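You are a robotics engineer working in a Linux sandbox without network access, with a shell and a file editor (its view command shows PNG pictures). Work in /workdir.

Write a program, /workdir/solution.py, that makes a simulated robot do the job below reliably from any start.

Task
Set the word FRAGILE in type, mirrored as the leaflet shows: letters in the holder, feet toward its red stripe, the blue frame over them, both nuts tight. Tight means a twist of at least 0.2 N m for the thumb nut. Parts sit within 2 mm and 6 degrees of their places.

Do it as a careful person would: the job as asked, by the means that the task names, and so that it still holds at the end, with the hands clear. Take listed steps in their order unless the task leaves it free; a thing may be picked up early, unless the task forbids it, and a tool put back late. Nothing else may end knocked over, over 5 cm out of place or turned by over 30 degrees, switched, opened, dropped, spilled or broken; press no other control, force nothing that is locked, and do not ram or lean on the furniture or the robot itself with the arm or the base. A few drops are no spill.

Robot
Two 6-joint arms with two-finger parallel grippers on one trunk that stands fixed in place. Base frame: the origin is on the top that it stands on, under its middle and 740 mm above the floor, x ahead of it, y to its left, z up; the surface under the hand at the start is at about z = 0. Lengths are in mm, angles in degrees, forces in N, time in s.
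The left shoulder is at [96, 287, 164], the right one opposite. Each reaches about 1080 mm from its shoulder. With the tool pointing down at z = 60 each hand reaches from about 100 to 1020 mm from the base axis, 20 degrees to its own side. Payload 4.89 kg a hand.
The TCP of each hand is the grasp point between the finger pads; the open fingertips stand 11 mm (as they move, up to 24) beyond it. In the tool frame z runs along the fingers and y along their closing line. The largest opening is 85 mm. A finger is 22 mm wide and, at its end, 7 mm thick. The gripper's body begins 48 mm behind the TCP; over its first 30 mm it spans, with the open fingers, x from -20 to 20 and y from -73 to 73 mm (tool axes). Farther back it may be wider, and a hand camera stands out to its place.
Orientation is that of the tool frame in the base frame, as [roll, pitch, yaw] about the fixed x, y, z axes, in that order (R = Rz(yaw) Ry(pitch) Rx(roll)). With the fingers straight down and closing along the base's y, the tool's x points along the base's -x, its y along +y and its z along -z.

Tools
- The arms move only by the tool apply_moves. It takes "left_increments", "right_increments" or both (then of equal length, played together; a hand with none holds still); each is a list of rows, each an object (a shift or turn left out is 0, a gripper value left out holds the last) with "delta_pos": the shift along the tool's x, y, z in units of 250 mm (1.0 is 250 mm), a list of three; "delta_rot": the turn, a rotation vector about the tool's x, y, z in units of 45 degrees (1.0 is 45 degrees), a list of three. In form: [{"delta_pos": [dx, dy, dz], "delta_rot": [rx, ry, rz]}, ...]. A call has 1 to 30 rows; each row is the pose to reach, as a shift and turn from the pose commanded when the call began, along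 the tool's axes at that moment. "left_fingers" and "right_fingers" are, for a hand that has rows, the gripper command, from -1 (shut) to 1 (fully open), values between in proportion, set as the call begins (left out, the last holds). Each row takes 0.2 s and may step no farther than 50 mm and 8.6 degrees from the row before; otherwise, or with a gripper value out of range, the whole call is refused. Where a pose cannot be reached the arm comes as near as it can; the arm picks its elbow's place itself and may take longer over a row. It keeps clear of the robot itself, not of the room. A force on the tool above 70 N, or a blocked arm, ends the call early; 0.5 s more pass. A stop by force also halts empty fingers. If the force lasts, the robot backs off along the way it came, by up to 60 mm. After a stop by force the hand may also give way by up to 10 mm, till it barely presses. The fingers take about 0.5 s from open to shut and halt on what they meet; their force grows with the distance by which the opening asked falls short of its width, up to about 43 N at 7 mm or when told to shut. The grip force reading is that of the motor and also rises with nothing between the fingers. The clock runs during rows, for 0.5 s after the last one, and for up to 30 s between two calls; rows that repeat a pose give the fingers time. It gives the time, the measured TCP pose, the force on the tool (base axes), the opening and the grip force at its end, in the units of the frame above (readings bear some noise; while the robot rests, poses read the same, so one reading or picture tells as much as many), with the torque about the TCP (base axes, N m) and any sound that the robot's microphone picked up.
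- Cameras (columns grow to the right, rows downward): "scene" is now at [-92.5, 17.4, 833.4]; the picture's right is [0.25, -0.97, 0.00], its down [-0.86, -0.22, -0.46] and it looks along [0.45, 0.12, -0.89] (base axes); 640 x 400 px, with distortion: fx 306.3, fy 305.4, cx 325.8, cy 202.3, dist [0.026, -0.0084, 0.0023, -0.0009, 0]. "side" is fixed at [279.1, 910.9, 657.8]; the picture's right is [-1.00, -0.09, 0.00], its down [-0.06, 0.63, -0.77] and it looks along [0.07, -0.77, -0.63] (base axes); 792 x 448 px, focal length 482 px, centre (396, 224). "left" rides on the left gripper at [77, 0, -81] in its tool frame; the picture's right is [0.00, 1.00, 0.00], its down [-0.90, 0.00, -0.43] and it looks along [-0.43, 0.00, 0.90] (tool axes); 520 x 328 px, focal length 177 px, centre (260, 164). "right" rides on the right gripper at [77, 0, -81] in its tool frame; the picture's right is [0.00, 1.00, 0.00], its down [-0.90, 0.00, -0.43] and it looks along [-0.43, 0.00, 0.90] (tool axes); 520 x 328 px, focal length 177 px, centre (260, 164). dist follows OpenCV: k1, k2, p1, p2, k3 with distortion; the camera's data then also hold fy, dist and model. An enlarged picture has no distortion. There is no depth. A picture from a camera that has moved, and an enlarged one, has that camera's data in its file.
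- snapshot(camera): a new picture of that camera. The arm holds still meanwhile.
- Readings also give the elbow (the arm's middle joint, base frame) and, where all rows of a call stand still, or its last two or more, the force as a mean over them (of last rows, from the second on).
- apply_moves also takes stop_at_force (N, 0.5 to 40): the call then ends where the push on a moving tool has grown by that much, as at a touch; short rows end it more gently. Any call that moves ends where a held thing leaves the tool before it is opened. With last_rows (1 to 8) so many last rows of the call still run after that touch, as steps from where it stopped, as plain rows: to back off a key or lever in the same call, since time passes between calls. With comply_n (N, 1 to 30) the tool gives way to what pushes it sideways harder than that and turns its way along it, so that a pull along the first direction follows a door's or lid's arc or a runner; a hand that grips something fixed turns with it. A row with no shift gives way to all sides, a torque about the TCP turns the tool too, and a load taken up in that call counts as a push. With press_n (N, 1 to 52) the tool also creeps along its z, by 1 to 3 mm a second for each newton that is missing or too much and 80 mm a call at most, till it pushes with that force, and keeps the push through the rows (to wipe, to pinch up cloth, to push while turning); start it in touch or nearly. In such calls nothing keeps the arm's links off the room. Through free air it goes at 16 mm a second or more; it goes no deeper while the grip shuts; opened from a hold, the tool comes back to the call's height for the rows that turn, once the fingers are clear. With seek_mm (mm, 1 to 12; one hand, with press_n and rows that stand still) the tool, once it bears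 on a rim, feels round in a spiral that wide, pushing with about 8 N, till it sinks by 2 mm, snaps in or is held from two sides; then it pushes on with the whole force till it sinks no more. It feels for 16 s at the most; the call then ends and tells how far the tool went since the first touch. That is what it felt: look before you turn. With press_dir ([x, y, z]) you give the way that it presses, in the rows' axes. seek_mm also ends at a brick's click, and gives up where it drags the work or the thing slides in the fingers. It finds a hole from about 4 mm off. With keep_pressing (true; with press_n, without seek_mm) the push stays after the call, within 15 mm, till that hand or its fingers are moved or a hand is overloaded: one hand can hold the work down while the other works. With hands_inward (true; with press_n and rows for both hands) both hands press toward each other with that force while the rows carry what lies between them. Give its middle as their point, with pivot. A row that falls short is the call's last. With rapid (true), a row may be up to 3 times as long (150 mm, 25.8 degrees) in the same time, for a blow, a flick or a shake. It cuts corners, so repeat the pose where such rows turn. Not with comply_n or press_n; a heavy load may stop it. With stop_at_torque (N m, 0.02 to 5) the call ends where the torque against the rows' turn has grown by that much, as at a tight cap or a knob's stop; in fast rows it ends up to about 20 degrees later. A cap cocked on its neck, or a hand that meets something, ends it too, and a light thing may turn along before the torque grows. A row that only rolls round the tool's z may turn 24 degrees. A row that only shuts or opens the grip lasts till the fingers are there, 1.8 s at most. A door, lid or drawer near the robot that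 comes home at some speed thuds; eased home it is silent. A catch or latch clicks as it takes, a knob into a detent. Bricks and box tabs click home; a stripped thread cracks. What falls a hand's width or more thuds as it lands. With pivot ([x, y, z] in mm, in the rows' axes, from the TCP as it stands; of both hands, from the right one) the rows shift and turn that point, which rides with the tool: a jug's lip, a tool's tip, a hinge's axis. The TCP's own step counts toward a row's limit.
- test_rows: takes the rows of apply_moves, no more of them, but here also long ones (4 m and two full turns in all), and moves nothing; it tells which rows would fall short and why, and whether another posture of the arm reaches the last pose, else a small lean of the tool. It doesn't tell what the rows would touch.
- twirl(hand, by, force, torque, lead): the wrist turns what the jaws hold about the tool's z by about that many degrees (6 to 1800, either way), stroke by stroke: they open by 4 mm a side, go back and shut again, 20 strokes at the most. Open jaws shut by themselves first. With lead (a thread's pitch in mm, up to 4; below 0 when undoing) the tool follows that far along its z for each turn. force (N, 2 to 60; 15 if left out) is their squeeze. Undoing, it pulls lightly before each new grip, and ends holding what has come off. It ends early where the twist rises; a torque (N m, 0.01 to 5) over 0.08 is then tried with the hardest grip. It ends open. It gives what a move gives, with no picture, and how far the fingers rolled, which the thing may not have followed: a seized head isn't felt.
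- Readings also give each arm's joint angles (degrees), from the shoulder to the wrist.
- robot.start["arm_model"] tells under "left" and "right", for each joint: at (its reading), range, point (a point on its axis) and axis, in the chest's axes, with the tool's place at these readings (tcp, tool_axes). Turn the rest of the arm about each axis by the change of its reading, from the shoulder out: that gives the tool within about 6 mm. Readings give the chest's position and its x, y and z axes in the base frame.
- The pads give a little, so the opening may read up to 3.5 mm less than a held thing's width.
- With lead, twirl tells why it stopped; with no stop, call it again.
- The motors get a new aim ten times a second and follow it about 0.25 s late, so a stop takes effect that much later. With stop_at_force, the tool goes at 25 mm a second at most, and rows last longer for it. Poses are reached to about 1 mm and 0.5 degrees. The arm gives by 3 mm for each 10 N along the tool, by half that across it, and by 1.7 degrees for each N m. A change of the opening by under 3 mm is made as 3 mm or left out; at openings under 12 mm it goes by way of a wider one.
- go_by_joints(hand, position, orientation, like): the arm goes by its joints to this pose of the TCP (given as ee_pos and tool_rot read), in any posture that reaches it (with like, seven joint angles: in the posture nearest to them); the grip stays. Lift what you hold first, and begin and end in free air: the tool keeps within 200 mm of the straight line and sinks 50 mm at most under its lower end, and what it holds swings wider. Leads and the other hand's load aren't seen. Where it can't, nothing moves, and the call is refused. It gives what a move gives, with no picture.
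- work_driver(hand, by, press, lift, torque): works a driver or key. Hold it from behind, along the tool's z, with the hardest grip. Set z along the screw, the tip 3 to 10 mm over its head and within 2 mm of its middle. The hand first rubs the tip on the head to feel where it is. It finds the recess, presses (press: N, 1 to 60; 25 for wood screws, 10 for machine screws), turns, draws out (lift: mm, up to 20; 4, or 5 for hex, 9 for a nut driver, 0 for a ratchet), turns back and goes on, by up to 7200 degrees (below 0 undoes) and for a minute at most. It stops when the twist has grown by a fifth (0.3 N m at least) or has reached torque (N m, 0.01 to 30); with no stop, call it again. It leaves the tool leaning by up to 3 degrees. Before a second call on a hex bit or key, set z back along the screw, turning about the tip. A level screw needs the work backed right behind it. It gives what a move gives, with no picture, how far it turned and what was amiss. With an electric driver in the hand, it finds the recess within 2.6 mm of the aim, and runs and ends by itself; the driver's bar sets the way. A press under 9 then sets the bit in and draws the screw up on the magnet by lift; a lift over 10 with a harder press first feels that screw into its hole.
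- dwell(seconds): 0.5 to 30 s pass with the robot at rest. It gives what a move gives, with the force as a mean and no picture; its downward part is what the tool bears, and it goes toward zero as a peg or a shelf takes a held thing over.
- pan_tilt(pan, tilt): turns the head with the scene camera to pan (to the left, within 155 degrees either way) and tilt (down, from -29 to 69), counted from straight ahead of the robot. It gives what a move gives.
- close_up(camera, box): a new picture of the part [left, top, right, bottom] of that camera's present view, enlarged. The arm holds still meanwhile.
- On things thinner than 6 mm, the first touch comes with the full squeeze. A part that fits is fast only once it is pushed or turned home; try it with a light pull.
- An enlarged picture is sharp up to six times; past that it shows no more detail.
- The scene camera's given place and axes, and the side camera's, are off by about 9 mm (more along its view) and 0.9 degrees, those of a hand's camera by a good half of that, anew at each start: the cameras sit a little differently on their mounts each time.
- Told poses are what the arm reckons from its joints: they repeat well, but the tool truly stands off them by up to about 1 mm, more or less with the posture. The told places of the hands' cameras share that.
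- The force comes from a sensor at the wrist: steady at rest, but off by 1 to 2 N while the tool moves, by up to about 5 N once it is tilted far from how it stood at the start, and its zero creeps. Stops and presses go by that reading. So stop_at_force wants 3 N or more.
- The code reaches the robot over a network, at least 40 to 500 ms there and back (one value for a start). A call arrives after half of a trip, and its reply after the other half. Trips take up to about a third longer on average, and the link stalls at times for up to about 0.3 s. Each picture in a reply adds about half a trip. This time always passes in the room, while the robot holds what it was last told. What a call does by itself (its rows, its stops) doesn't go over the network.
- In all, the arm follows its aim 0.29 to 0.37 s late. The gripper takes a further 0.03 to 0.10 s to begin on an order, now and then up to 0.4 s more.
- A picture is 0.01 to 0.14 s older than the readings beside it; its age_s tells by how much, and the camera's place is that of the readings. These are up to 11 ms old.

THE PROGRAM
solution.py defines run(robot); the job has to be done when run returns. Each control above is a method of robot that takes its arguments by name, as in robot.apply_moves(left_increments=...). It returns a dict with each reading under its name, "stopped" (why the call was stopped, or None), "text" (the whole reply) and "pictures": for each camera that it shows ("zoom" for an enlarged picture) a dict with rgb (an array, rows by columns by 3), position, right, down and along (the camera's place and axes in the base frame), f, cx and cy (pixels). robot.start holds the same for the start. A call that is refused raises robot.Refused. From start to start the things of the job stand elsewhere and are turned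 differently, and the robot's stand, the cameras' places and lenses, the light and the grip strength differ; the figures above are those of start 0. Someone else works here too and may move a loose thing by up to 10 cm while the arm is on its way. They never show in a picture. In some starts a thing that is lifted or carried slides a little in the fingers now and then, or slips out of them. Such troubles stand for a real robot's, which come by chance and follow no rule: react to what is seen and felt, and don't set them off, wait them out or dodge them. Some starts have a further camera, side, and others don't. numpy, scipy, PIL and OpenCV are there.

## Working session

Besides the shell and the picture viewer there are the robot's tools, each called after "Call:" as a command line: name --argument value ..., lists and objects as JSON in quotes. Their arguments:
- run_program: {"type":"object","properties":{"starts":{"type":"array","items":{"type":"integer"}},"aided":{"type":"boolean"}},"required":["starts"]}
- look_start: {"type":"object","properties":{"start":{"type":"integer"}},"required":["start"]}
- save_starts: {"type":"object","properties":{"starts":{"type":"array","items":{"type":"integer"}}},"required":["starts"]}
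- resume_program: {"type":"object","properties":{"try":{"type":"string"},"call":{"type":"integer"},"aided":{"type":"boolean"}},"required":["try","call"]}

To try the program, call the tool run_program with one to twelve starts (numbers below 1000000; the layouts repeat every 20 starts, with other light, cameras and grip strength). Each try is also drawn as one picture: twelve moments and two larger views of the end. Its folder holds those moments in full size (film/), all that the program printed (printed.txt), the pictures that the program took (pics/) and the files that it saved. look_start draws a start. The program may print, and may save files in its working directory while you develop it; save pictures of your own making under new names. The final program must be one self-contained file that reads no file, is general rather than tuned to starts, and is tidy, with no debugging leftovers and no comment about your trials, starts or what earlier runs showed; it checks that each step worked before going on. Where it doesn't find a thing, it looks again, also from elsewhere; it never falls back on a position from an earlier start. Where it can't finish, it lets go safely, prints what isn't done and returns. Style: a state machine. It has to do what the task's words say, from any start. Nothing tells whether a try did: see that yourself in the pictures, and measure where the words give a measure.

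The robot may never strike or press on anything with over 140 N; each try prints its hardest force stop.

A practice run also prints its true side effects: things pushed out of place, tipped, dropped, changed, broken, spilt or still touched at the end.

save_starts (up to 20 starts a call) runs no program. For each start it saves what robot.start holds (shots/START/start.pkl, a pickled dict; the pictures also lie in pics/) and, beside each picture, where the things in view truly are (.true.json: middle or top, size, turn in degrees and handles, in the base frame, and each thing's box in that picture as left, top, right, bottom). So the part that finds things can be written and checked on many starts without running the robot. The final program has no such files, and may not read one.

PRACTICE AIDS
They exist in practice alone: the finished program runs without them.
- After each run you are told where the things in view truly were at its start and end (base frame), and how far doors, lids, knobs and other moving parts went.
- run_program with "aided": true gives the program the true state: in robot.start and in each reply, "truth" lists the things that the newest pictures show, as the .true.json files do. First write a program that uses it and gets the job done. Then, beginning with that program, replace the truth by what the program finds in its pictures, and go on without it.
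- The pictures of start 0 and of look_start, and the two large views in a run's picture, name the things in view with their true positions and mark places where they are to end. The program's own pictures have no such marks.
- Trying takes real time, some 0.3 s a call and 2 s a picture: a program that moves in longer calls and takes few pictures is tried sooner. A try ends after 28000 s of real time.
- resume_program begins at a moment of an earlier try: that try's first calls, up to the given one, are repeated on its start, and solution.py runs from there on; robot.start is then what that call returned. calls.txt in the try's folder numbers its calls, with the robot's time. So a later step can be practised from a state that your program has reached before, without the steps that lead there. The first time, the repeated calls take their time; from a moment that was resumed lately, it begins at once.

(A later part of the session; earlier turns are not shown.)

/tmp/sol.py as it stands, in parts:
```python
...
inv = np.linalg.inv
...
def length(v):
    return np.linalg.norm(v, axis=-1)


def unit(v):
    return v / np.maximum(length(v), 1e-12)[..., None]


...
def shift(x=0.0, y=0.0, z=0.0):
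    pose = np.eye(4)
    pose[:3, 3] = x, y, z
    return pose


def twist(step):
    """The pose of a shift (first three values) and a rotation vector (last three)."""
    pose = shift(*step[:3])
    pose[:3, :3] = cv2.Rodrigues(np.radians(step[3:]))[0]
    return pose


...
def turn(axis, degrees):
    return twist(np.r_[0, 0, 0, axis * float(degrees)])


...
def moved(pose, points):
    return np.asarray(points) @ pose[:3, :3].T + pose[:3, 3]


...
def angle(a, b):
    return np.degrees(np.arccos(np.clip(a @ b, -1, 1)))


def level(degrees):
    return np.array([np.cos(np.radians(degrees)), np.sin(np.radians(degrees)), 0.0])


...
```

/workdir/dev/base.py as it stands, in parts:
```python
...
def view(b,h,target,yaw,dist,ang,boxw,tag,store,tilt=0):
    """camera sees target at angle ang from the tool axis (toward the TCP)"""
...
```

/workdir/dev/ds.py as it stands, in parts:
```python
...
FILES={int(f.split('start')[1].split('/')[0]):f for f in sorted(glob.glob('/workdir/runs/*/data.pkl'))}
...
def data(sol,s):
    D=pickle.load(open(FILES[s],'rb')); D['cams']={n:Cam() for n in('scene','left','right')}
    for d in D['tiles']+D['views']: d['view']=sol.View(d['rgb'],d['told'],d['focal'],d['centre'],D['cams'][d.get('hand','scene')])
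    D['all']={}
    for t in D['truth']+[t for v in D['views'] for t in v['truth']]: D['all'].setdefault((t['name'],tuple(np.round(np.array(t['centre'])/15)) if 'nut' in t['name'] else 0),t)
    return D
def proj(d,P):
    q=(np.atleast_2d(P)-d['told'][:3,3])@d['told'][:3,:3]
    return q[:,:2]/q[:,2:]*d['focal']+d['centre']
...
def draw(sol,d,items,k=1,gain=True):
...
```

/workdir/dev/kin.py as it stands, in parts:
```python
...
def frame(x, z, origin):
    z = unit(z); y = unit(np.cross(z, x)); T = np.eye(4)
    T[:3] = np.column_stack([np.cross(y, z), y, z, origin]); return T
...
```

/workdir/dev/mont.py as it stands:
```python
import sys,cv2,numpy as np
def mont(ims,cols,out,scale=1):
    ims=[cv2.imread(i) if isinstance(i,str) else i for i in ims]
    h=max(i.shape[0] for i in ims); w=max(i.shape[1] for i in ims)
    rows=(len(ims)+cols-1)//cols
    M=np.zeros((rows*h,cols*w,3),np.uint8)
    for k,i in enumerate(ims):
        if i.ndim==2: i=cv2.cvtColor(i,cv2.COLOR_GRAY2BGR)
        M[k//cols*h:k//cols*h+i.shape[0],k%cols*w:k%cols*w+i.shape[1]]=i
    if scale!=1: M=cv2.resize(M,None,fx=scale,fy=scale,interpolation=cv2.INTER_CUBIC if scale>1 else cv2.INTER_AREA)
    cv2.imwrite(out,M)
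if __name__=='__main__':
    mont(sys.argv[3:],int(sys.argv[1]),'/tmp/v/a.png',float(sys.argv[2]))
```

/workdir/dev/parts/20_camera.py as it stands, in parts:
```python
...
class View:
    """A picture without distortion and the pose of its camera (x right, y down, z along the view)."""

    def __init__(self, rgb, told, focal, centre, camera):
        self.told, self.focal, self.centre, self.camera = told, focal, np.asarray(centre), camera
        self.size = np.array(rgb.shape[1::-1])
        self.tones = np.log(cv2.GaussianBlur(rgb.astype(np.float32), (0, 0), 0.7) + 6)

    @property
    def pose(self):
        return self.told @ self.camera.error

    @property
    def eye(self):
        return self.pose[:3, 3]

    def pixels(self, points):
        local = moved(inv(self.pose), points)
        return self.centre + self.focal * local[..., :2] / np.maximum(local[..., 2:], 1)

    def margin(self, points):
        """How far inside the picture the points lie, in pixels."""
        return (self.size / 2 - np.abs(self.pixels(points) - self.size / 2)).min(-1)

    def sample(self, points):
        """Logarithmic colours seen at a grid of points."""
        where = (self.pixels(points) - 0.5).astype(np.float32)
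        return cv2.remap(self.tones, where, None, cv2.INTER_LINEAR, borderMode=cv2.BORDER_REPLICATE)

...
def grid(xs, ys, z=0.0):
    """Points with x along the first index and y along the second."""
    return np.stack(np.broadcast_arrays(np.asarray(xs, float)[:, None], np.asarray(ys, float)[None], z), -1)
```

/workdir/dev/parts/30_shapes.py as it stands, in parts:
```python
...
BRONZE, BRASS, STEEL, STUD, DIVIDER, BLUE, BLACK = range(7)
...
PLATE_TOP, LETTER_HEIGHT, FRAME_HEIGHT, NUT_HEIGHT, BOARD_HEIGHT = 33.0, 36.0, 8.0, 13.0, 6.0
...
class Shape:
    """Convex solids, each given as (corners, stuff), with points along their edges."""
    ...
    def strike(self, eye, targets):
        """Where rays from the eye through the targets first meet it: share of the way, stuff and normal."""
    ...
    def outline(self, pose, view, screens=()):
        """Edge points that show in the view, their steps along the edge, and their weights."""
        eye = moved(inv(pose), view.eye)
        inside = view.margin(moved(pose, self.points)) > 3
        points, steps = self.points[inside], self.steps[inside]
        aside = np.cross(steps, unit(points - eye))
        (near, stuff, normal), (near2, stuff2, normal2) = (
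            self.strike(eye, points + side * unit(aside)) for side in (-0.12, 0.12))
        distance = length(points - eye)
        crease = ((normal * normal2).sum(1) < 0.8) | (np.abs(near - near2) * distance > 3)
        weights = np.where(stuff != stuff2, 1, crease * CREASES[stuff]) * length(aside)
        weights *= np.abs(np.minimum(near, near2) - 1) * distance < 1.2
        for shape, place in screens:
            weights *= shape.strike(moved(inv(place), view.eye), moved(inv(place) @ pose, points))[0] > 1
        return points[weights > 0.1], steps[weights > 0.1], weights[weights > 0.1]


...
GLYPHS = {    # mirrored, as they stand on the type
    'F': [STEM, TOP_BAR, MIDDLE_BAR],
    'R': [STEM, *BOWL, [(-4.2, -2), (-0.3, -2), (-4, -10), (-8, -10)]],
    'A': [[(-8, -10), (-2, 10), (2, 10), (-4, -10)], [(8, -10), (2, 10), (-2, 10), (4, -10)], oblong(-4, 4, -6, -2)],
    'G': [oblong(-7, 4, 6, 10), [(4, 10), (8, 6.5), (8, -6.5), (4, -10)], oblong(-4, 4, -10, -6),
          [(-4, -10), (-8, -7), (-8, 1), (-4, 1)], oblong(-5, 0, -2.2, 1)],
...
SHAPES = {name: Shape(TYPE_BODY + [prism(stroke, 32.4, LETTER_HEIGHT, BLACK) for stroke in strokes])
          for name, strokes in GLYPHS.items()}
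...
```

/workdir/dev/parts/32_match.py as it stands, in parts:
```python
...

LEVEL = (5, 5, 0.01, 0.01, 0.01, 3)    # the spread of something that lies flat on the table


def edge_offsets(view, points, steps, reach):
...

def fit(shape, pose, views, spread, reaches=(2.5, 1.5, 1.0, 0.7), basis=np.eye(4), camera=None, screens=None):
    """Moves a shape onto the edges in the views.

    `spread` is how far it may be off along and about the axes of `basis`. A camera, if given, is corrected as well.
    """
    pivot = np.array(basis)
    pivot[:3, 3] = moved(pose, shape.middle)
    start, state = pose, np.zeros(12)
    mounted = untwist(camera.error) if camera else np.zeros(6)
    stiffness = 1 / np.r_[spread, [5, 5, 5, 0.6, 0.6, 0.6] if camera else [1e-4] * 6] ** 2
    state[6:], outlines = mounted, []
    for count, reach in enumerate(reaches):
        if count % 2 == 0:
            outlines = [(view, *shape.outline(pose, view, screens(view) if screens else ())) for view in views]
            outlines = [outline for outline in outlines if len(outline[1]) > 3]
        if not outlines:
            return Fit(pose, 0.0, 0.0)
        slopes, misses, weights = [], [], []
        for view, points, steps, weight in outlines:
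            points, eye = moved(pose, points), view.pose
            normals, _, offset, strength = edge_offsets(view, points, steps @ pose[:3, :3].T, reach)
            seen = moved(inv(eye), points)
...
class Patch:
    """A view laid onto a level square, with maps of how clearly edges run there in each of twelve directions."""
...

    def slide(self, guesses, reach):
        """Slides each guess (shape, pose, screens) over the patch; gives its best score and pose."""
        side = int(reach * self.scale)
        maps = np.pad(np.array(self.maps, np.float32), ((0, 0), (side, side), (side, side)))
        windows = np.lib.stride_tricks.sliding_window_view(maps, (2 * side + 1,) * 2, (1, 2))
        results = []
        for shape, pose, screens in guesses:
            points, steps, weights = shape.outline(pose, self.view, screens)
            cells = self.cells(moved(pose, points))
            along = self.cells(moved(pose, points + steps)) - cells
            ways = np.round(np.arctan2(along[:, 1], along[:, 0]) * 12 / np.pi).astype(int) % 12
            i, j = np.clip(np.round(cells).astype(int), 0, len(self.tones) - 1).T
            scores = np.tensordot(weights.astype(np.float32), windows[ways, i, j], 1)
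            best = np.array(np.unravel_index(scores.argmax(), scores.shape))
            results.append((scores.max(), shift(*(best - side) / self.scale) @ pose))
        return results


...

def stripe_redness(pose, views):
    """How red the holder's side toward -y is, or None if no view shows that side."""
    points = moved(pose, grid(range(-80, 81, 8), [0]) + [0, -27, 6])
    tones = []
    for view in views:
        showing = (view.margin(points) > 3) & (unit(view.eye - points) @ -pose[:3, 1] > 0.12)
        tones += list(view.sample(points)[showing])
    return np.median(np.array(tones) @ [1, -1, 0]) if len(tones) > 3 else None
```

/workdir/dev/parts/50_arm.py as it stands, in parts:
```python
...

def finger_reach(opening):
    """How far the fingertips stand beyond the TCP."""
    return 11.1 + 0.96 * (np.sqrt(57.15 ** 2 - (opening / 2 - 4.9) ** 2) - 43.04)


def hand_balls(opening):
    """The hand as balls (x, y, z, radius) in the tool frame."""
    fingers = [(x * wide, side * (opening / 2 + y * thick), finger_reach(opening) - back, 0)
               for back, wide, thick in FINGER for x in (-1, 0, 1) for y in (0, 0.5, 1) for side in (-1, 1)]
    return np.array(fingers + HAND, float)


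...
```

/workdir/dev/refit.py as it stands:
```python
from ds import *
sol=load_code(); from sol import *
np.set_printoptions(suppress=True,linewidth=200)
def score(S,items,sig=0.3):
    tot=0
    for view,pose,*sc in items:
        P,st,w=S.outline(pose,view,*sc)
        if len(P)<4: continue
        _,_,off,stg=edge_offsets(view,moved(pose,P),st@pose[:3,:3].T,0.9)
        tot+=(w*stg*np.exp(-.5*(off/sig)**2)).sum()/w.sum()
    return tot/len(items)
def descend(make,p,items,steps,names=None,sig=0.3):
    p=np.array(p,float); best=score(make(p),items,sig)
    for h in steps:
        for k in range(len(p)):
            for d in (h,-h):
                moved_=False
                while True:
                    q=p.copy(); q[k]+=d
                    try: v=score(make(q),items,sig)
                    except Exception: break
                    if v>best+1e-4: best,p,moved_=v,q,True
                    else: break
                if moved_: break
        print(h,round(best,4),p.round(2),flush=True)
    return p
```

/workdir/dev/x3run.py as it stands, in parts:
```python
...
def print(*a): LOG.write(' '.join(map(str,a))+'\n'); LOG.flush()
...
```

View /tmp/v/a.png

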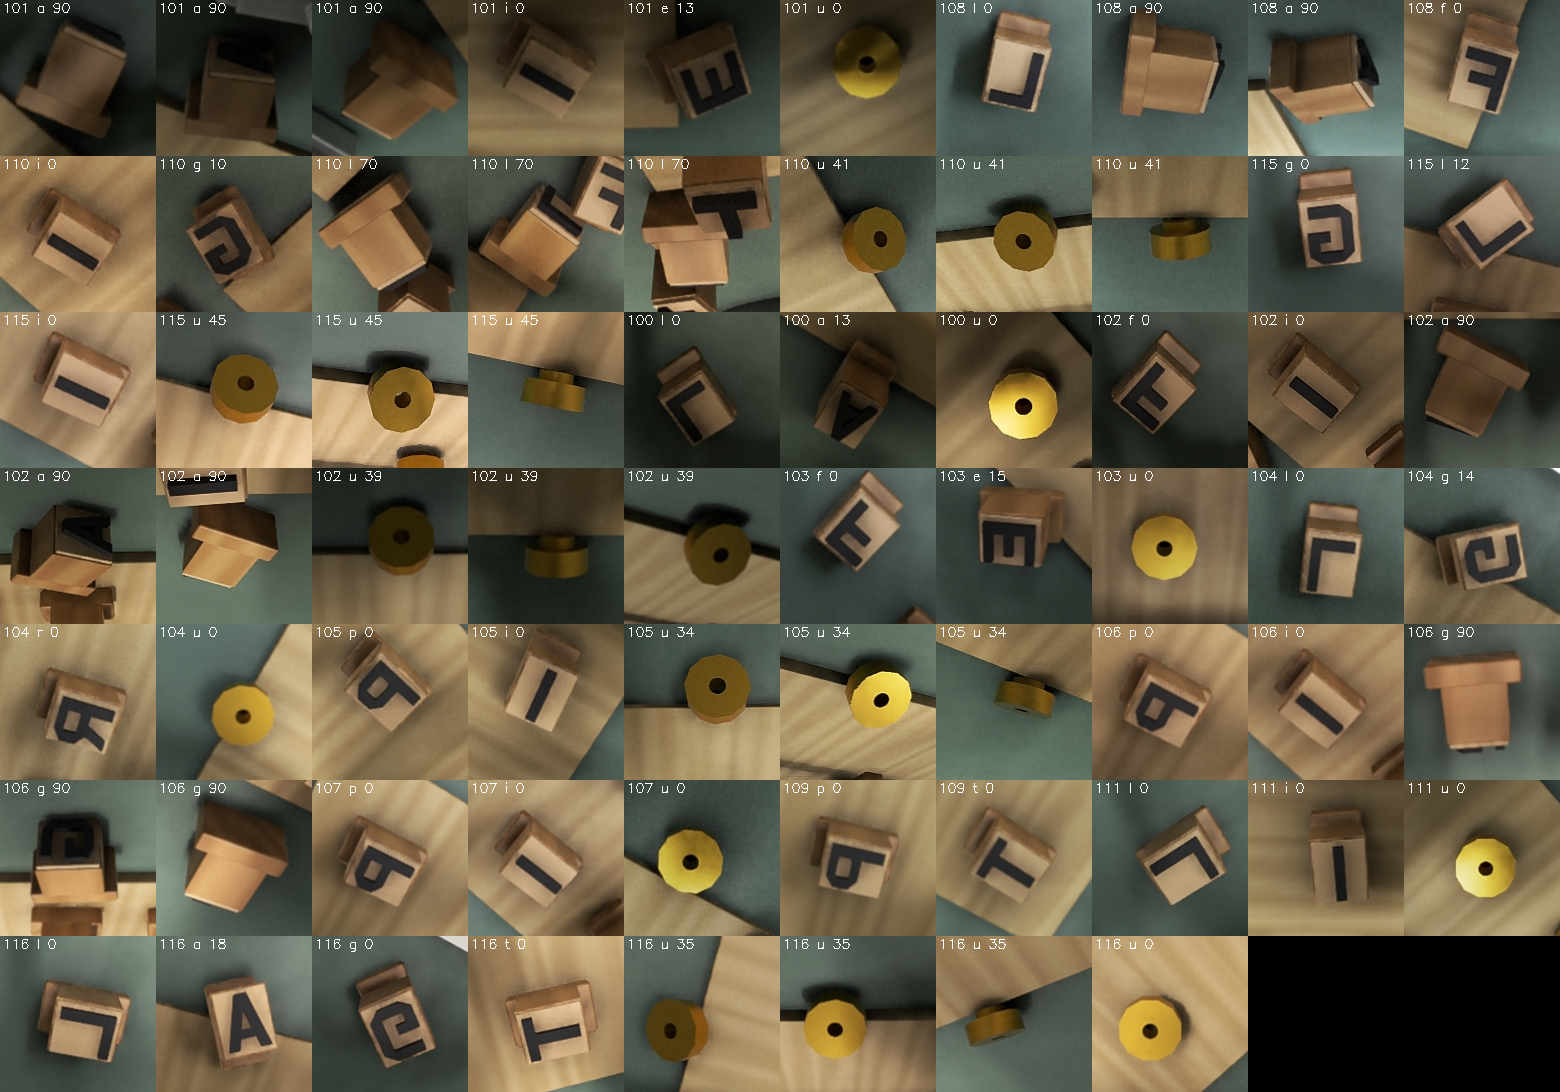

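```bash
cd /workdir/dev; python3 - <<'E'
p='parts/50_arm.py'; s=open(p).read()
a=s.index('def finger_reach'); b=s.index('def hand_balls')
fr=s[a:b]; s=s[:a]+s[b:]; open(p,'w').write(s)
p='parts/30_shapes.py'; s=open(p).read()
s=s.rstrip()+'\n\n\n'+fr+'''def finger_pads(opening):
    """The two pads in the tool frame."""
    tip = finger_reach(opening)
    face = [(s * x, tip - back) for s in (-1, 1) for x, back in ((11.1, 37.5), (11.1, 3.7), (8, 0))]
    return Shape([(np.array([(x, s * (opening / 2 + y), z) for x, z in face for y in layer]), stuff)
                  for s in (-1, 1) for layer, stuff in (((0.1, 1.3), BLACK), ((1.3, 6.4), STEEL))], 1.5)


def finger_screen(opening):
    """All of the hand that its camera sees, drawn generously, in the tool frame."""
    tip, half = finger_reach(opening), opening / 2
    pad = [(11.7, half - 0.4, half + 7, tip + 0.5), (11.7, half - 0.4, half + 12, tip - 12),
           (11.7, half - 0.4, half + 16, tip - 39)]
    links = [(20, half + 3, half + 13, tip - 38), (20, half - 1, half + 36, tip - 46), (20, 0, 73, -75)]
    return Shape([(np.array([(x * wide, s * y, z) for wide, *ys, z in sections for x in (-1, 1) for y in ys]), BLACK)
                  for s in (-1, 1) for sections in (pad, links)], 9)


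'''
open(p,'w').write(s)
E
cat > t5.py <<'E'
from refit import *
from t6 import toolview
mount=twist(np.array([77.08,0,-81.61,-19.99,-19.99,88.37]))
V=pickle.load(open('/workdir/runs/011_start0/views.pkl','rb'))+pickle.load(open('/workdir/runs/013_start0/views.pkl','rb'))
print([(v['tag'],v['hand'],round(v['pic']['f'])) for v in V]); print(V[0].keys())
E
python3 t5.py
```

```text
[('epre', 'right', 442), ('egrip', 'right', 442), ('ehover', 'right', 354), ('ein', 'right', 354), ('fpre', 'left', 442), ('fgrip', 'left', 442), ('fhover', 'left', 354), ('fin', 'left', 354), ('rpre', 'left', 442), ('rgrip', 'left', 442), ('rhover', 'left', 354), ('rin', 'left', 354), ('apre', 'left', 442), ('agrip', 'left', 442), ('ahover', 'left', 354), ('ain', 'left', 354), ('gpre', 'left', 442), ('ggrip', 'left', 442), ('ghover', 'left', 354), ('gin', 'left', 354), ('ipre', 'left', 442), ('igrip', 'left', 442), ('ihover', 'left', 354), ('iin', 'left', 354), ('lpre', 'left', 442), ('lgrip', 'left', 442), ('lhover', 'left', 354), ('lin', 'left', 354), ('fh', 'right', 177), ('fh1', 'right', 442), ('fh2', 'right', 354), ('fh3', 'right', 708), ('fin', 'right', 354), ('ngrip', 'right', 531), ('nhover', 'right', 531), ('non', 'right', 530), ('ntw', 'right', 530), ('ntw', 'right', 530), ('ntw', 'right', 531), ('ngrip', 'right', 531), ('nhover', 'right', 531), ('non', 'right', 530), ('ntw', 'right', 531), ('ntw', 'right', 531), ('ntw', 'right', 530)]
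dict_keys(['tag', 'pic', 'pos', 'rot', 'hand'])
```

```bash
cd /workdir/dev; python3 - <<'E'
p='parts/20_camera.py'; s=open(p).read()
s=s.replace("""        self.size = np.array(rgb.shape[1::-1])
""","""        self.size = np.array(rgb.shape[1::-1])
        self.screens = []    # shapes, with their poses, that hide what lies behind them
""")
s=s.replace("""    @property
    def eye(self):""","""    @property
    def tool(self):
        return self.told @ inv(self.camera.mount)

    @property
    def eye(self):""")
s=s.replace("""    def sample(self, points):""","""    def shows(self, points, screens=()):
        shown = self.margin(points) > 3
        for shape, pose in [*self.screens, *screens]:
            shown &= shape.strike(moved(inv(pose), self.eye), moved(inv(pose), points))[0] > 1
        return shown

    def sample(self, points):""")
open(p,'w').write(s)
p='parts/30_shapes.py'; s=open(p).read()
s=s.replace("inside = view.margin(moved(pose, self.points)) > 3","inside = view.shows(moved(pose, self.points), screens)")
s=s.replace("""        for shape, place in screens:
            weights *= shape.strike(moved(inv(place), view.eye), moved(inv(place) @ pose, points))[0] > 1
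""","")
open(p,'w').write(s)
p='parts/32_match.py'; s=open(p).read()
s=s.replace("camera=None, screens=None):","camera=None, screens=()):")
s=s.replace("shape.outline(pose, view, screens(view) if screens else ())","shape.outline(pose, view, screens)")
s=s.replace("[5, 5, 5, 0.6, 0.6, 0.6] if camera else","camera.spread if camera else")
a=s.index("    def slide(self"); b=s.index("def stripe_redness")
s=s[:a]+'''    def slide(self, shape, poses, reach, screens=()):
        """Slides a shape over the patch from each of the poses; gives the poses reached, the best first."""
        side = int(reach * self.scale)
        maps = np.pad(np.array(self.maps, np.float32), ((0, 0), (side, side), (side, side)))
        windows = np.lib.stride_tricks.sliding_window_view(maps, (2 * side + 1,) * 2, (1, 2))
        results = []
        for pose in poses:
            points, steps, weights = shape.outline(pose, self.view, screens)
            cells = self.cells(moved(pose, points))
            along = self.cells(moved(pose, points + steps)) - cells
            ways = np.round(np.arctan2(along[:, 1], along[:, 0]) * 12 / np.pi).astype(int) % 12
            i, j = np.clip(np.round(cells).astype(int), 0, len(self.tones) - 1).T
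            scores = np.tensordot(weights.astype(np.float32), windows[ways, i, j], 1)
            best = np.array(np.unravel_index(scores.argmax(), scores.shape))
            results.append((scores.max(), shift(*(best - side) / self.scale) @ pose))
        return [pose for _, pose in sorted(results, key=lambda result: -result[0])]


def locate(shape, pose, view, reach, turns=(0,), spread=(4, 4, 1, 0.3, 0.3, 2), screens=()):
    """Finds a long shape in one view within reach of a pose."""
    patch = Patch(view, moved(pose, shape.middle), 160 + reach, 1.2)
    for radius, ways in ((reach, turns), (4, (-1, -0.5, 0, 0.5, 1))):
        pose = patch.slide(shape, [pose @ turn(Z, way) for way in ways], radius, screens)[0]
    return fit(shape, pose, [view], spread, (2, 1.5, 1, 0.7), screens=screens)


def calibrate(view, opening):
    """Finds how a hand camera truly sits from where it sees the finger pads; gives the share that matched."""
    camera, pads = view.camera, finger_pads(opening)
    view.told, view.screens, camera.error = camera.mount, [], np.eye(4)
    poses = [shift(z=z) @ turn(Z, roll) for z in range(-20, 21, 2) for roll in (-1, 0, 1)]
    camera.error = inv(Patch(view, pads.middle, 95, 2).slide(pads, poses, 22)[0] @ camera.mount) @ camera.mount
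    return fit(pads, np.eye(4), [view], FIXED, (1.5, 1.5, 1, 1, 0.7, 0.5), camera=camera).share


'''+s[b:]
s=s.replace("# the spread of something that lies flat on the table\n","# the spread of something that lies flat on the table\nFIXED = (0.001,) * 6\n")
open(p,'w').write(s)
E
cat > parts/33_recognise.py <<'E'
# ---------------------------------------------------------------- telling the small parts

LOOSE = (4, 4, 2.5, 5, 5, 5)
FACE_POINTS = grid(np.arange(-9.5, 9.6, 0.5), np.arange(-11.5, 11.6, 0.5), PLATE_TOP)


@dataclass
class Sighting:
    kind: str    # a key of SHAPES; 'letter' is one whose face can't be read
    pose: np.ndarray
    share: float
    evidence: float

    @property
    def middle(self):
        return moved(self.pose, SHAPES[self.kind].middle)


def resting(shape, pose, spot, height=BOARD_HEIGHT / 2):
    """A shape in this attitude over a spot, with its lowest corner at the height."""
    return shift(*(spot - moved(pose, shape.middle))[:2], height - moved(pose, shape.corners)[:, 2].min()) @ pose


def tilted(pose, pivot, tilts):
    """The pose, and the poses that come of tilting it every way about a point."""
    ways = [turn(level(way), tilt) for tilt in tilts for way in np.linspace(0, 360, 4 + tilt // 2, endpoint=False)]
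    return [pose] + [shift(*pivot) @ way @ shift(*-pivot) @ pose for way in ways]


def face_matches(view, spot, reach):
    """Letters standing near a spot whose faces match the view, as (score, name, pose), the best first."""
    scale, height, matches = 1.5, 34.2, {}
    span = np.arange(-reach - 12, reach + 12, 1 / scale)
    for yaw in range(0, 360, 10):
        place = shift(*spot[:2], BOARD_HEIGHT / 2) @ turn(Z, yaw)
        seen = np.ascontiguousarray(view.sample(moved(place, grid(span, span, height)))[..., 0])
        sight = moved(inv(place), view.eye) - height * Z
        for name, strokes in GLYPHS.items():
            face = np.full((31, 37), 255, np.uint8)
            for stroke, rise in itertools.product(strokes, (-1.5, 0, 1.5)):
                cells = (stroke + rise * sight[:2] / sight[2])[:, ::-1] * scale + (18, 15)
                cv2.fillConvexPoly(face, np.int32(16 * cells - 8 * unit(cells - cells.mean(0))), 0, cv2.LINE_AA, 4)
            scores = cv2.matchTemplate(seen, np.float32(face) / 255, cv2.TM_CCOEFF_NORMED)
            i, j = np.unravel_index(scores.argmax(), scores.shape)
            if scores[i, j] > matches.get(name, (-1,))[0]:
                matches[name] = float(scores[i, j]), name, place @ shift(span[i + 15], span[j + 18])
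    return sorted(matches.values(), key=lambda match: -match[0])


def read_face(pose, view):
    """The letter on the face of a piece of type as (score, lead over the next best, name, pose), or None."""
    eye, points = moved(inv(pose), view.eye), FACE_POINTS.reshape(-1, 3)
    if angle(unit(eye - PLATE_TOP * Z), Z) > 58 or view.shows(moved(pose, points)).mean() < 0.95:
        return None
    seen = view.sample(moved(pose, FACE_POINTS))[..., 0].ravel()
    readings = []
    for name, way in itertools.product(GLYPHS, (0, 180)):
        if name != 'I' or not way:
            stuff = SHAPES[name].strike(moved(turn(Z, way), eye), moved(turn(Z, way), points))[1]
            face = cv2.GaussianBlur(np.float32(stuff != BLACK).reshape(FACE_POINTS.shape[:2]), (0, 0), 1)
            readings.append((np.corrcoef(face.ravel(), seen)[0, 1], name, pose @ turn(Z, way)))
    (score, name, pose), (second, _, _) = sorted(readings, key=lambda reading: -reading[0])[:2]
    return score, score - second, name, pose


def tint(kind, pose, view):
    """Warmth and yellowness of the metal of a part, as the view shows it."""
    shape, eye = SHAPES[kind], moved(inv(pose), view.eye)
    points = shape.middle + 0.8 * (shape.points - shape.middle)
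    points = moved(pose, points[shape.strike(eye, points)[1] != BLACK])
    red, green, blue = view.sample(points[None])[0].T
    return np.percentile(red - green, 30), np.percentile(green - blue, 30)


def examine(kind, pose, views, spread=LOOSE, screens=()):
    found = fit(SHAPES[kind], pose, views, spread, (2, 1.5, 1, 0.7), screens=screens)
    return Sighting(kind, found.pose, found.share, found.evidence)


def sightings(view, spot, reach):
    """All that might lie within reach of a spot, the likeliest first."""
    patch, found = Patch(view, np.r_[spot[:2], 20], reach + 40, 2), []
    for score, name, pose in face_matches(view, spot, reach)[:3]:
        if score > 0.5:
            poses = patch.slide(SHAPES[name], tilted(pose, moved(pose, LETTER_HEIGHT * Z), (8, 16)), 2)
            found += [examine(name, pose, [view]) for pose in poses[:2]]
    body, nut = SHAPES['letter'], SHAPES['nut']
    for attitude, span in ((turn(Y, 90), 360), (turn(X, 101), 360), (turn(X, 180), 180)):
        poses = [resting(body, turn(Z, yaw) @ attitude, spot) for yaw in range(0, span, 10)]
        for pose in patch.slide(body, poses, reach)[:2]:
            pose = patch.slide(body, tilted(pose, moved(pose, body.middle), (9, 18)), 3)[0]
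            found.append(examine('letter', pose, [view]))
    poses = [turn(Z, 15), turn(X, 180)] + tilted(np.eye(4), np.zeros(3), (20, 40, 90))
    for pose in patch.slide(nut, [resting(nut, pose, spot) for pose in poses], reach)[:3]:
        found.append(examine('nut', pose, [view]))
    return sorted(found, key=lambda sighting: -sighting.evidence)
E
cat >> ds.py <<'E'
def calibrated(sol,s):
    """dataset with finger-calibrated hand cameras and screens"""
    D=data(sol,s); mount=sol.twist(np.array([77.08,0,-81.61,-19.99,-19.99,88.37])); scr=sol.finger_screen(85.)
    for n in('left','right'):
        cam=D['cams'][n]; cam.mount=mount; cam.spread=[5,5,5,.6,.6,.6]
        d=[d for d in D['views'] if d['tag']=='holder' and d['hand']==n][0]
        D[n+'share']=sol.calibrate(sol.View(d['rgb'],d['told'],d['focal'],d['centre'],cam),85.)
    D['cams']['scene'].spread=[9,9,12,.9,.9,.9]
    for d in D['views']: d['view'].screens=[(scr,d['view'].tool)]
    return D
E
cat > t10.py <<'E'
from refit import *
import sys
ims=[]; OUT={}
for s in FILES:
    D=calibrated(sol,s); print(s,round(D['leftshare'],2),round(D['rightshare'],2))
    for k,d in enumerate(D['views']):
        if not d['tag'].startswith(('letter','thumb')): continue
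        t=min(d['truth'],key=lambda t:length(np.array(t['centre'])-d['target'])); t0=time.time()
        spot=np.array(t['centre'])+np.random.RandomState(s+k).uniform(-6,6,3)
        S=sightings(d['view'],spot,14); OUT[s,k]=(t,S)
        b=S[0]; name='nut' if 'nut' in t['name'] else t['name'][7].upper()
        rf=read_face(b.pose,d['view']) if b.kind!='nut' else None
        other=[x for x in S if x.kind!=b.kind][0]
        e=b.middle-t['centre']; tilt=angle(b.pose[:3,2],Z)
        bad=(b.kind!=name and not(b.kind=='letter' and t['tilt']>60)) or length(e[:2])>2.5 or abs(e[2])>4 or abs(tilt-t['tilt'])>4
        if bad or '-v' in sys.argv: print(' ',k,name,t['tilt'],'->',b.kind,round(tilt),e.round(1),round(b.share,2),round(b.evidence),'|',other.kind,round(other.evidence),rf and (round(rf[0],2),round(rf[1],2),rf[2]),np.round(tint(b.kind,b.pose,d['view']),2),round(time.time()-t0,1),'BAD' if bad else '')
        if bad:
            im=draw(sol,d,[(SHAPES[b.kind],b.pose)],2); c=cv2.getRectSubPix(im,(300,300),tuple(map(float,2*proj(d,d['target'])[0]))); cv2.putText(c,f"{s} {k}",(2,14),0,.5,(255,255,255)); ims.append(c)
pickle.dump(OUT,open('data/sight.pkl','wb'))
print(len(OUT),len(ims)); mont(ims[:25],5,'/tmp/v/a.png')
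E
rm /tmp/v/a.png; time python3 t10.py
```

```text
101 0.95 0.91
  3 A 90 -> letter 106 [1.2 3.7 3.5] 0.68 53 | nut 21 None [0.23 0.3 ] 0.6 BAD
  8 L 0 -> L 4 [ 0.3  0.5 -3.1] 0.74 104 | letter 46 (np.float64(0.96), np.float64(0.36), 'L') [0.19 0.35] 0.6 BAD
  9 I 0 -> I 2 [ 0.6 -0.3 -4.4] 0.71 71 | T 62 (np.float64(0.9), np.float64(0.16), 'I') [0.2  0.31] 0.6 BAD
108 0.79 0.9
  6 A 90 -> letter 91 [-1.3 -5.6  3. ] 0.68 64 | nut 15 None [0.23 0.35] 0.6 BAD
  8 I 0 -> I 8 [-0.7  1.9 -5.7] 0.75 83 | T 70 (np.float64(0.98), np.float64(0.29), 'I') [0.2  0.25] 0.6 BAD
  9 T 0 -> T 5 [ 0.5 -1.2 -3. ] 0.74 94 | letter 44 (np.float64(0.98), np.float64(0.26), 'T') [0.13 0.18] 0.6 BAD
  10 F 0 -> P 0 [ 1.6  0.6 -6.4] 0.73 91 | F 89 (np.float64(0.97), np.float64(0.11), 'F') [0.15 0.22] 0.6 BAD
110 0.96 0.91
  2 E 0 -> E 5 [ 0.1 -0.  -0.9] 0.65 77 | letter 45 (np.float64(0.91), np.float64(0.27), 'E') [0.22 0.29] 0.6 BAD
  4 I 0 -> I 2 [-1.8  1.2 -5.6] 0.79 85 | T 72 (np.float64(0.99), np.float64(0.23), 'I') [0.25 0.33] 0.6 BAD
  7 L 70 -> letter 84 [ 1.2 -0.9 -1.8] 0.67 63 | L 30 None [0.29 0.46] 0.5 BAD
  8 L 70 -> letter 100 [ 0.3 -0.   2.3] 0.53 30 | L 23 None [0.25 0.34] 0.6 BAD
  10 A 0 -> A 15 [3.1 1.  1.4] 0.66 69 | letter 48 (np.float64(0.95), np.float64(0.42), 'A') [0.24 0.34] 0.6 BAD
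  16 nut 41 -> nut 39 [-1.1 -2.3  0.6] 0.91 57 | letter 18 None [0.26 1.07] 0.5 BAD
  17 nut 41 -> nut 4 [-0.6 -2.1 -1.6] 0.69 36 | letter 8 None [0.24 1.01] 0.6 BAD
115 0.94 0.95
  6 P 0 -> P 1 [-1.2  1.9 -5. ] 0.82 124 | F 117 (np.float64(0.94), np.float64(0.15), 'P') [0.19 0.22] 0.6 BAD
  7 R 0 -> F 1 [-1.2  1.3 -2.1] 0.72 93 | R 78 (np.float64(0.95), np.float64(0.16), 'R') [0.2  0.22] 0.6 BAD
  8 I 0 -> I 8 [-0.7  2.1 -6.1] 0.7 83 | T 81 (np.float64(0.96), np.float64(0.25), 'I') [0.19 0.23] 0.5 BAD
  9 T 0 -> I 7 [-0.9  2.1 -6.7] 0.67 77 | T 67 (np.float64(0.88), np.float64(0.14), 'T') [0.19 0.22] 0.5 BAD
  10 E 0 -> E 1 [-2.1  2.1 -1.6] 0.75 121 | letter 53 (np.float64(0.9), np.float64(0.17), 'E') [0.23 0.25] 0.6 BAD
  11 A 0 -> A 8 [ 0.5  0.3 -0.7] 0.71 91 | T 63 (np.float64(0.96), np.float64(0.36), 'A') [0.18 0.2 ] 0.6 BAD
  18 nut 45 -> nut 43 [-0.6  2.7  2.6] 0.92 39 | letter -2 None [0.29 1.07] 0.6 BAD
100 0.76 0.94
  5 F 0 -> F 1 [-1.2  2.3 -2.5] 0.83 132 | P 122 (np.float64(0.96), np.float64(0.12), 'F') [0.21 0.32] 0.6 BAD
  6 P 0 -> F 1 [-1.5  1.6 -3.1] 0.76 103 | P 102 (np.float64(0.97), np.float64(0.17), 'P') [0.22 0.34] 0.6 BAD
  9 I 0 -> I 2 [ 1.3  1.5 -6.4] 0.82 112 | T 45 (np.float64(0.99), np.float64(0.26), 'I') [0.21 0.35] 0.6 BAD
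  10 T 0 -> T 6 [ 1.2 -1.3 -2.9] 0.65 80 | letter 47 (np.float64(0.96), np.float64(0.27), 'T') [0.19 0.35] 0.6 BAD
102 0.93 0.92
  6 F 0 -> P 1 [ 1.6  0.1 -2. ] 0.78 117 | F 109 (np.float64(0.94), np.float64(0.1), 'F') [0.22 0.28] 0.6 BAD
  7 P 0 -> P 1 [ 0.1  1.  -4.4] 0.86 135 | F 132 (np.float64(0.96), np.float64(0.16), 'P') [0.23 0.29] 0.5 BAD
  10 I 0 -> I 9 [-3.2  0.9 -7.2] 0.72 82 | T 71 (np.float64(0.96), np.float64(0.2), 'I') [0.23 0.31] 0.5 BAD
  12 A 90 -> letter 91 [-1.  -7.3 -0.7] 0.83 97 | nut 30 (np.float64(0.81), np.float64(0.15), 'A') [0.2  0.37] 0.5 BAD
  20 nut 39 -> nut 37 [ 0.3 -2.7  0.2] 0.83 57 | letter 9 None [0.23 1.06] 0.5 BAD
  21 nut 0 -> nut 21 [-3.   0.  -1.3] 0.9 50 | T 15 None [0.16 1.04] 0.5 BAD
103 0.89 0.91
  4 G 0 -> G 3 [ 2.  -3.2 -3.5] 0.72 97 | letter 34 (np.float64(0.93), np.float64(0.29), 'G') [0.18 0.22] 0.5 BAD
  5 F 0 -> F 11 [-0.6 -5.4 -1. ] 0.6 73 | P 67 (np.float64(0.93), np.float64(0.1), 'F') [0.13 0.21] 0.5 BAD
  7 P 0 -> F 1 [ 0.1 -1.7 -6.9] 0.77 105 | P 101 (np.float64(0.93), np.float64(0.12), 'P') [0.17 0.24] 0.5 BAD
  8 R 0 -> R 1 [-1.4 -0.8 -5.3] 0.69 91 | P 86 (np.float64(0.96), np.float64(0.16), 'R') [0.19 0.22] 0.5 BAD
  11 I 0 -> I 10 [-0.9 -2.7 -7.4] 0.63 50 | letter 39 (np.float64(0.97), np.float64(0.27), 'I') [0.2  0.25] 0.5 BAD
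104 0.85 0.88
  7 P 0 -> P 1 [-1.8  1.2 -4.9] 0.71 104 | R 101 (np.float64(0.94), np.float64(0.12), 'P') [0.18 0.26] 0.6 BAD
  9 I 0 -> T 15 [-1.5  3.8 -5.9] 0.63 62 | I 59 (np.float64(0.78), np.float64(0.05), 'T') [0.17 0.26] 0.6 BAD
  10 T 0 -> T 1 [ 0.5  2.3 -6.4] 0.86 107 | I 87 (np.float64(0.97), np.float64(0.22), 'T') [0.11 0.19] 0.6 BAD
  11 E 0 -> E 1 [ 2.5  2.1 -0.6] 0.8 131 | L 97 (np.float64(0.93), np.float64(0.22), 'E') [0.17 0.25] 0.6 BAD
105 0.91 0.83
  7 P 0 -> P 1 [-0.2  0.3 -5.9] 0.74 96 | F 87 (np.float64(0.96), np.float64(0.14), 'P') [0.19 0.28] 0.6 BAD
  8 R 0 -> P 0 [ 0.4  0.6 -4.8] 0.68 85 | R 77 (np.float64(0.95), np.float64(0.17), 'R') [0.18 0.26] 0.6 BAD
  9 A 0 -> A 6 [ 1.7 -0.2 -1.2] 0.73 93 | letter 39 (np.float64(0.98), np.float64(0.45), 'A') [0.12 0.22] 0.6 BAD
  11 I 0 -> I 14 [-2.3 -0.4 -3.4] 0.64 53 | T 45 (np.float64(0.95), np.float64(0.23), 'I') [0.18 0.29] 0.7 BAD
  19 nut 34 -> nut 36 [-4.   3.   3.9] 0.78 26 | letter -3 None [0.24 1.09] 0.6 BAD
106 0.9 0.9
  5 E 0 -> E 8 [ 1.2 -0.3 -0.3] 0.58 75 | F 64 (np.float64(0.84), np.float64(0.16), 'E') [0.22 0.26] 0.6 BAD
  6 P 0 -> P 1 [-1.3  2.  -5.6] 0.8 110 | R 105 (np.float64(0.92), np.float64(0.16), 'P') [0.23 0.27] 0.6 BAD
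  7 R 0 -> R 1 [-1.7  1.9 -4.6] 0.72 100 | P 88 (np.float64(0.95), np.float64(0.17), 'R') [0.24 0.26] 0.6 BAD
  8 F 0 -> F 2 [-1.6  2.2 -6.9] 0.79 108 | P 98 (np.float64(0.97), np.float64(0.11), 'F') [0.22 0.27] 0.6 BAD
  10 I 0 -> letter 88 [ 1.2  1.8 -6.1] 0.67 46 | I 32 None [0.21 0.28] 0.5 BAD
  11 T 0 -> T 6 [ 0.3  1.5 -4.4] 0.62 71 | I 61 (np.float64(0.97), np.float64(0.24), 'T') [0.22 0.27] 0.5 BAD
  13 G 90 -> letter 101 [ 1.3 -0.7  1. ] 0.66 54 | nut 19 (np.float64(0.19), np.float64(0.01), 'A') [0.14 0.24] 0.5 BAD
107 0.9 0.91
  5 P 0 -> R 1 [ 0.   1.9 -6.2] 0.73 105 | P 103 (np.float64(0.92), np.float64(0.16), 'P') [0.19 0.26] 0.5 BAD
  6 F 0 -> F 1 [ 1.4  2.1 -2.8] 0.78 119 | P 80 (np.float64(0.96), np.float64(0.11), 'F') [0.19 0.26] 0.5 BAD
  7 R 0 -> R 1 [ 0.3  1.5 -5. ] 0.8 120 | P 105 (np.float64(0.95), np.float64(0.17), 'R') [0.2  0.24] 0.5 BAD
  8 A 0 -> A 2 [-0.9  2.4 -7.9] 0.8 99 | T 66 (np.float64(0.95), np.float64(0.38), 'A') [0.16 0.23] 0.5 BAD
  9 I 0 -> letter 88 [ 2.7  1.4 -5.7] 0.71 52 | I 50 None [0.17 0.24] 0.5 BAD
  10 T 0 -> T 2 [ 1.8  2.3 -7.3] 0.83 115 | I 77 (np.float64(0.97), np.float64(0.22), 'T') [0.16 0.23] 0.5 BAD
109 0.89 0.8
  7 P 0 -> P 1 [ 0.2  1.9 -5.2] 0.78 114 | R 106 (np.float64(0.96), np.float64(0.15), 'P') [0.16 0.27] 0.5 BAD
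  9 R 0 -> R 1 [ 0.3  1.7 -4.6] 0.74 111 | P 100 (np.float64(0.95), np.float64(0.15), 'R') [0.17 0.26] 0.5 BAD
  10 I 0 -> I 5 [-0.1  0.9 -6. ] 0.68 67 | T 43 (np.float64(0.96), np.float64(0.22), 'I') [0.16 0.27] 0.5 BAD
  11 T 0 -> T 7 [-2.2  1.7 -4.1] 0.64 72 | I 57 (np.float64(0.98), np.float64(0.22), 'T') [0.16 0.28] 0.5 BAD
111 0.91 0.87
  6 P 0 -> P 1 [ 0.5  1.3 -4.1] 0.83 131 | F 124 (np.float64(0.96), np.float64(0.16), 'P') [0.17 0.28] 0.5 BAD
  7 R 0 -> R 1 [ 0.4  1.8 -4.4] 0.81 114 | P 104 (np.float64(0.94), np.float64(0.2), 'R') [0.16 0.26] 0.5 BAD
  9 I 0 -> I 1 [ 2.2  0.1 -6.4] 0.76 83 | T 63 (np.float64(0.97), np.float64(0.27), 'I') [0.19 0.29] 0.5 BAD
  10 T 0 -> I 1 [ 2.   0.2 -8. ] 0.74 79 | T 76 (np.float64(0.9), np.float64(0.15), 'T') [0.19 0.29] 0.5 BAD
116 0.97 0.92
  4 L 0 -> T 11 [ 0.4 -2.7  0.8] 0.65 57 | L 42 (np.float64(0.71), np.float64(0.03), 'T') [0.19 0.29] 0.5 BAD
  6 A 18 -> A 8 [-1.6 -2.9 -2.2] 0.65 55 | letter 36 (np.float64(0.97), np.float64(0.44), 'A') [0.13 0.21] 0.5 BAD
  7 P 0 -> P 5 [ 1.   1.8 -4.5] 0.72 109 | R 102 (np.float64(0.94), np.float64(0.16), 'P') [0.21 0.28] 0.5 BAD
  8 G 0 -> G 5 [ 1.6 -0.2 -1.4] 0.74 102 | letter 42 (np.float64(0.91), np.float64(0.25), 'G') [0.2  0.25] 0.5 BAD
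  9 R 0 -> R 1 [ 0.1  1.6 -4.6] 0.77 116 | P 105 (np.float64(0.94), np.float64(0.17), 'R') [0.21 0.26] 0.5 BAD
  11 I 0 -> I 2 [-0.6  1.7 -7.2] 0.78 86 | T 41 (np.float64(0.98), np.float64(0.26), 'I') [0.18 0.27] 0.5 BAD
  19 nut 35 -> nut 36 [1.9 1.8 2.9] 0.85 51 | letter -6 None [0.31 1.09] 0.5 BAD
168 73
real	1m41.714s
user	2m12.550s
sys	0m0.735s
```

View /tmp/v/a.png

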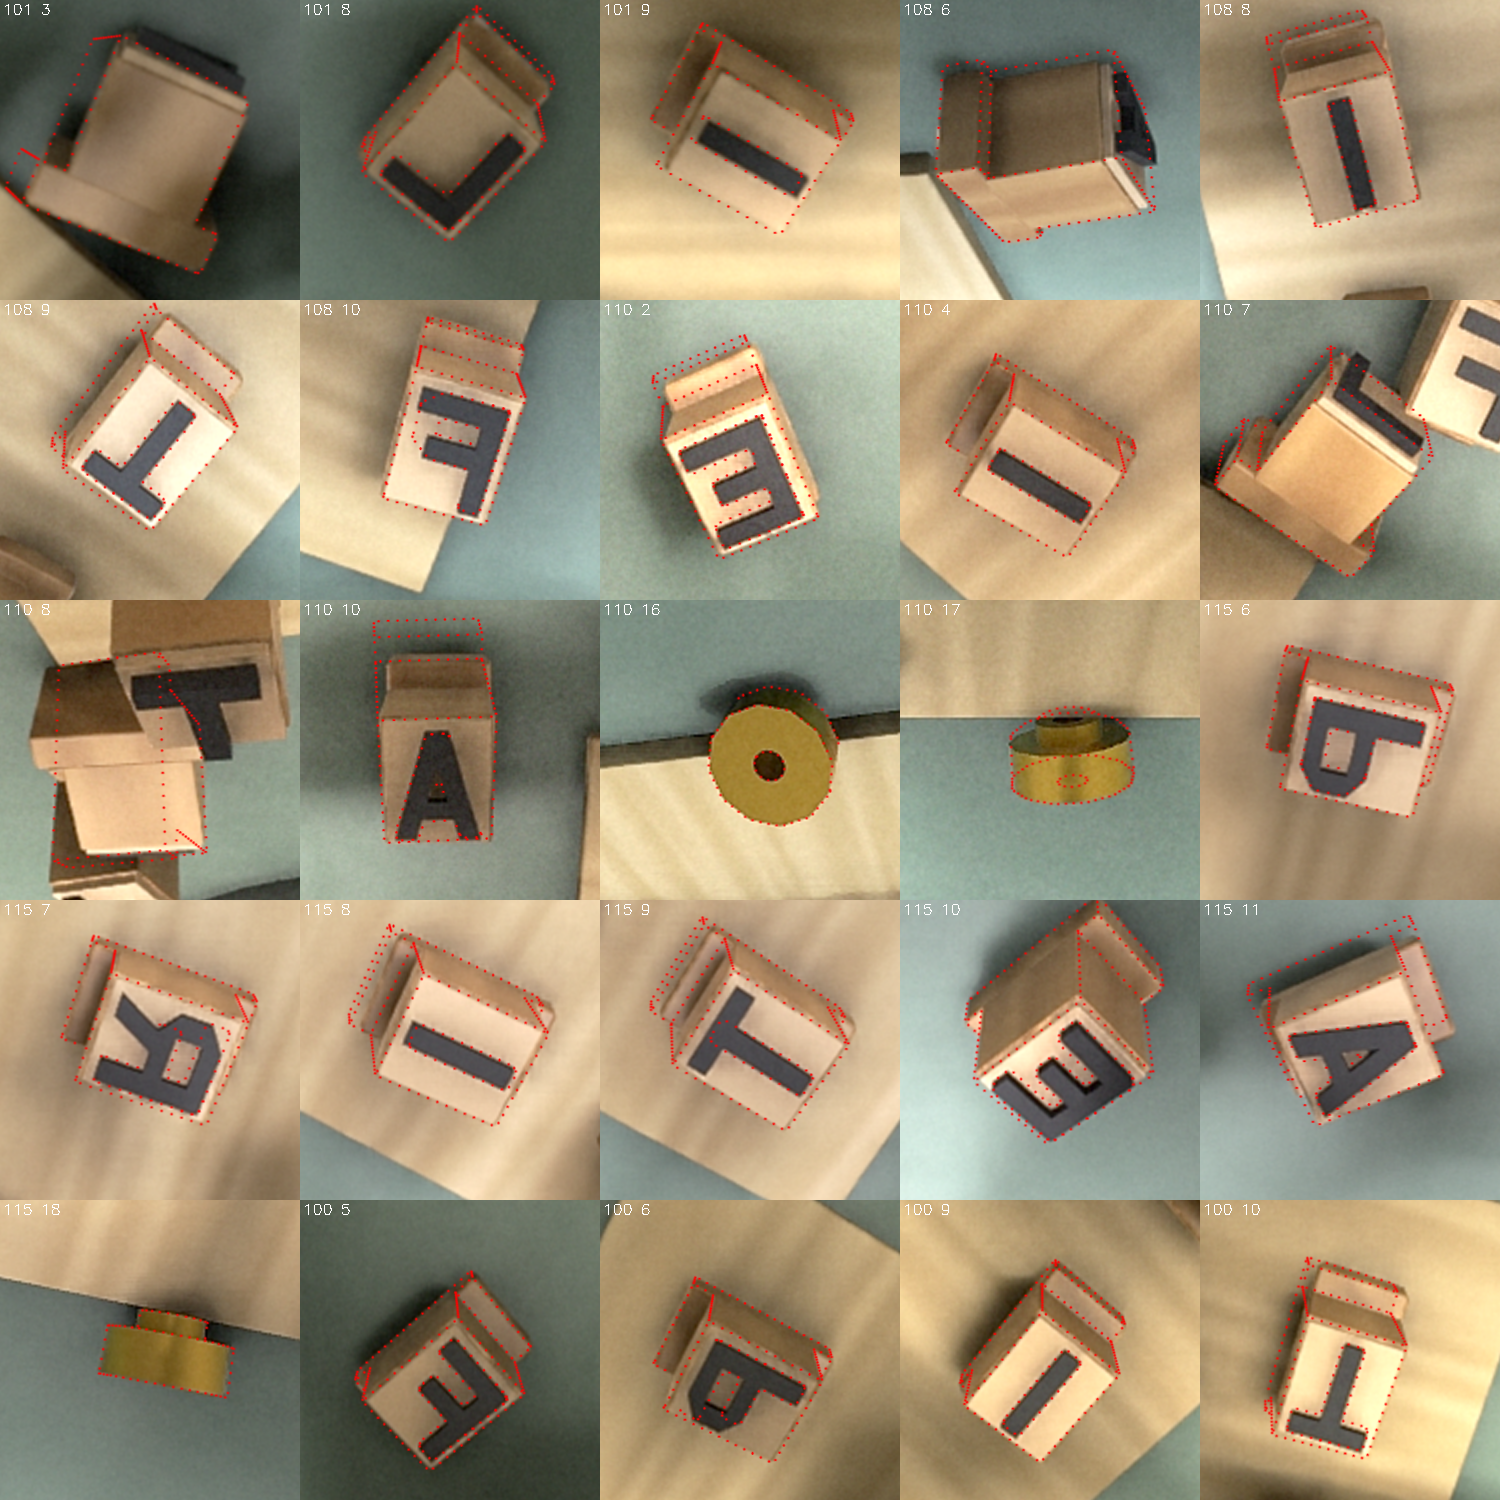

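```bash
cd /workdir/dev; cat > t5.py <<'E'
from refit import *
ims=[]
for s,k in((108,5),(108,6),(108,7),(106,12),(106,13),(110,7)):
    D=data(sol,s); d=D['views'][k]; im=draw(sol,d,[],4); ims.append(cv2.getRectSubPix(im,(520,520),tuple(map(float,4*proj(d,d['target'])[0]))))
mont(ims,3,'/tmp/v/a.png')
E
rm /tmp/v/a.png; python3 t5.py
```

```text
(no output)
```

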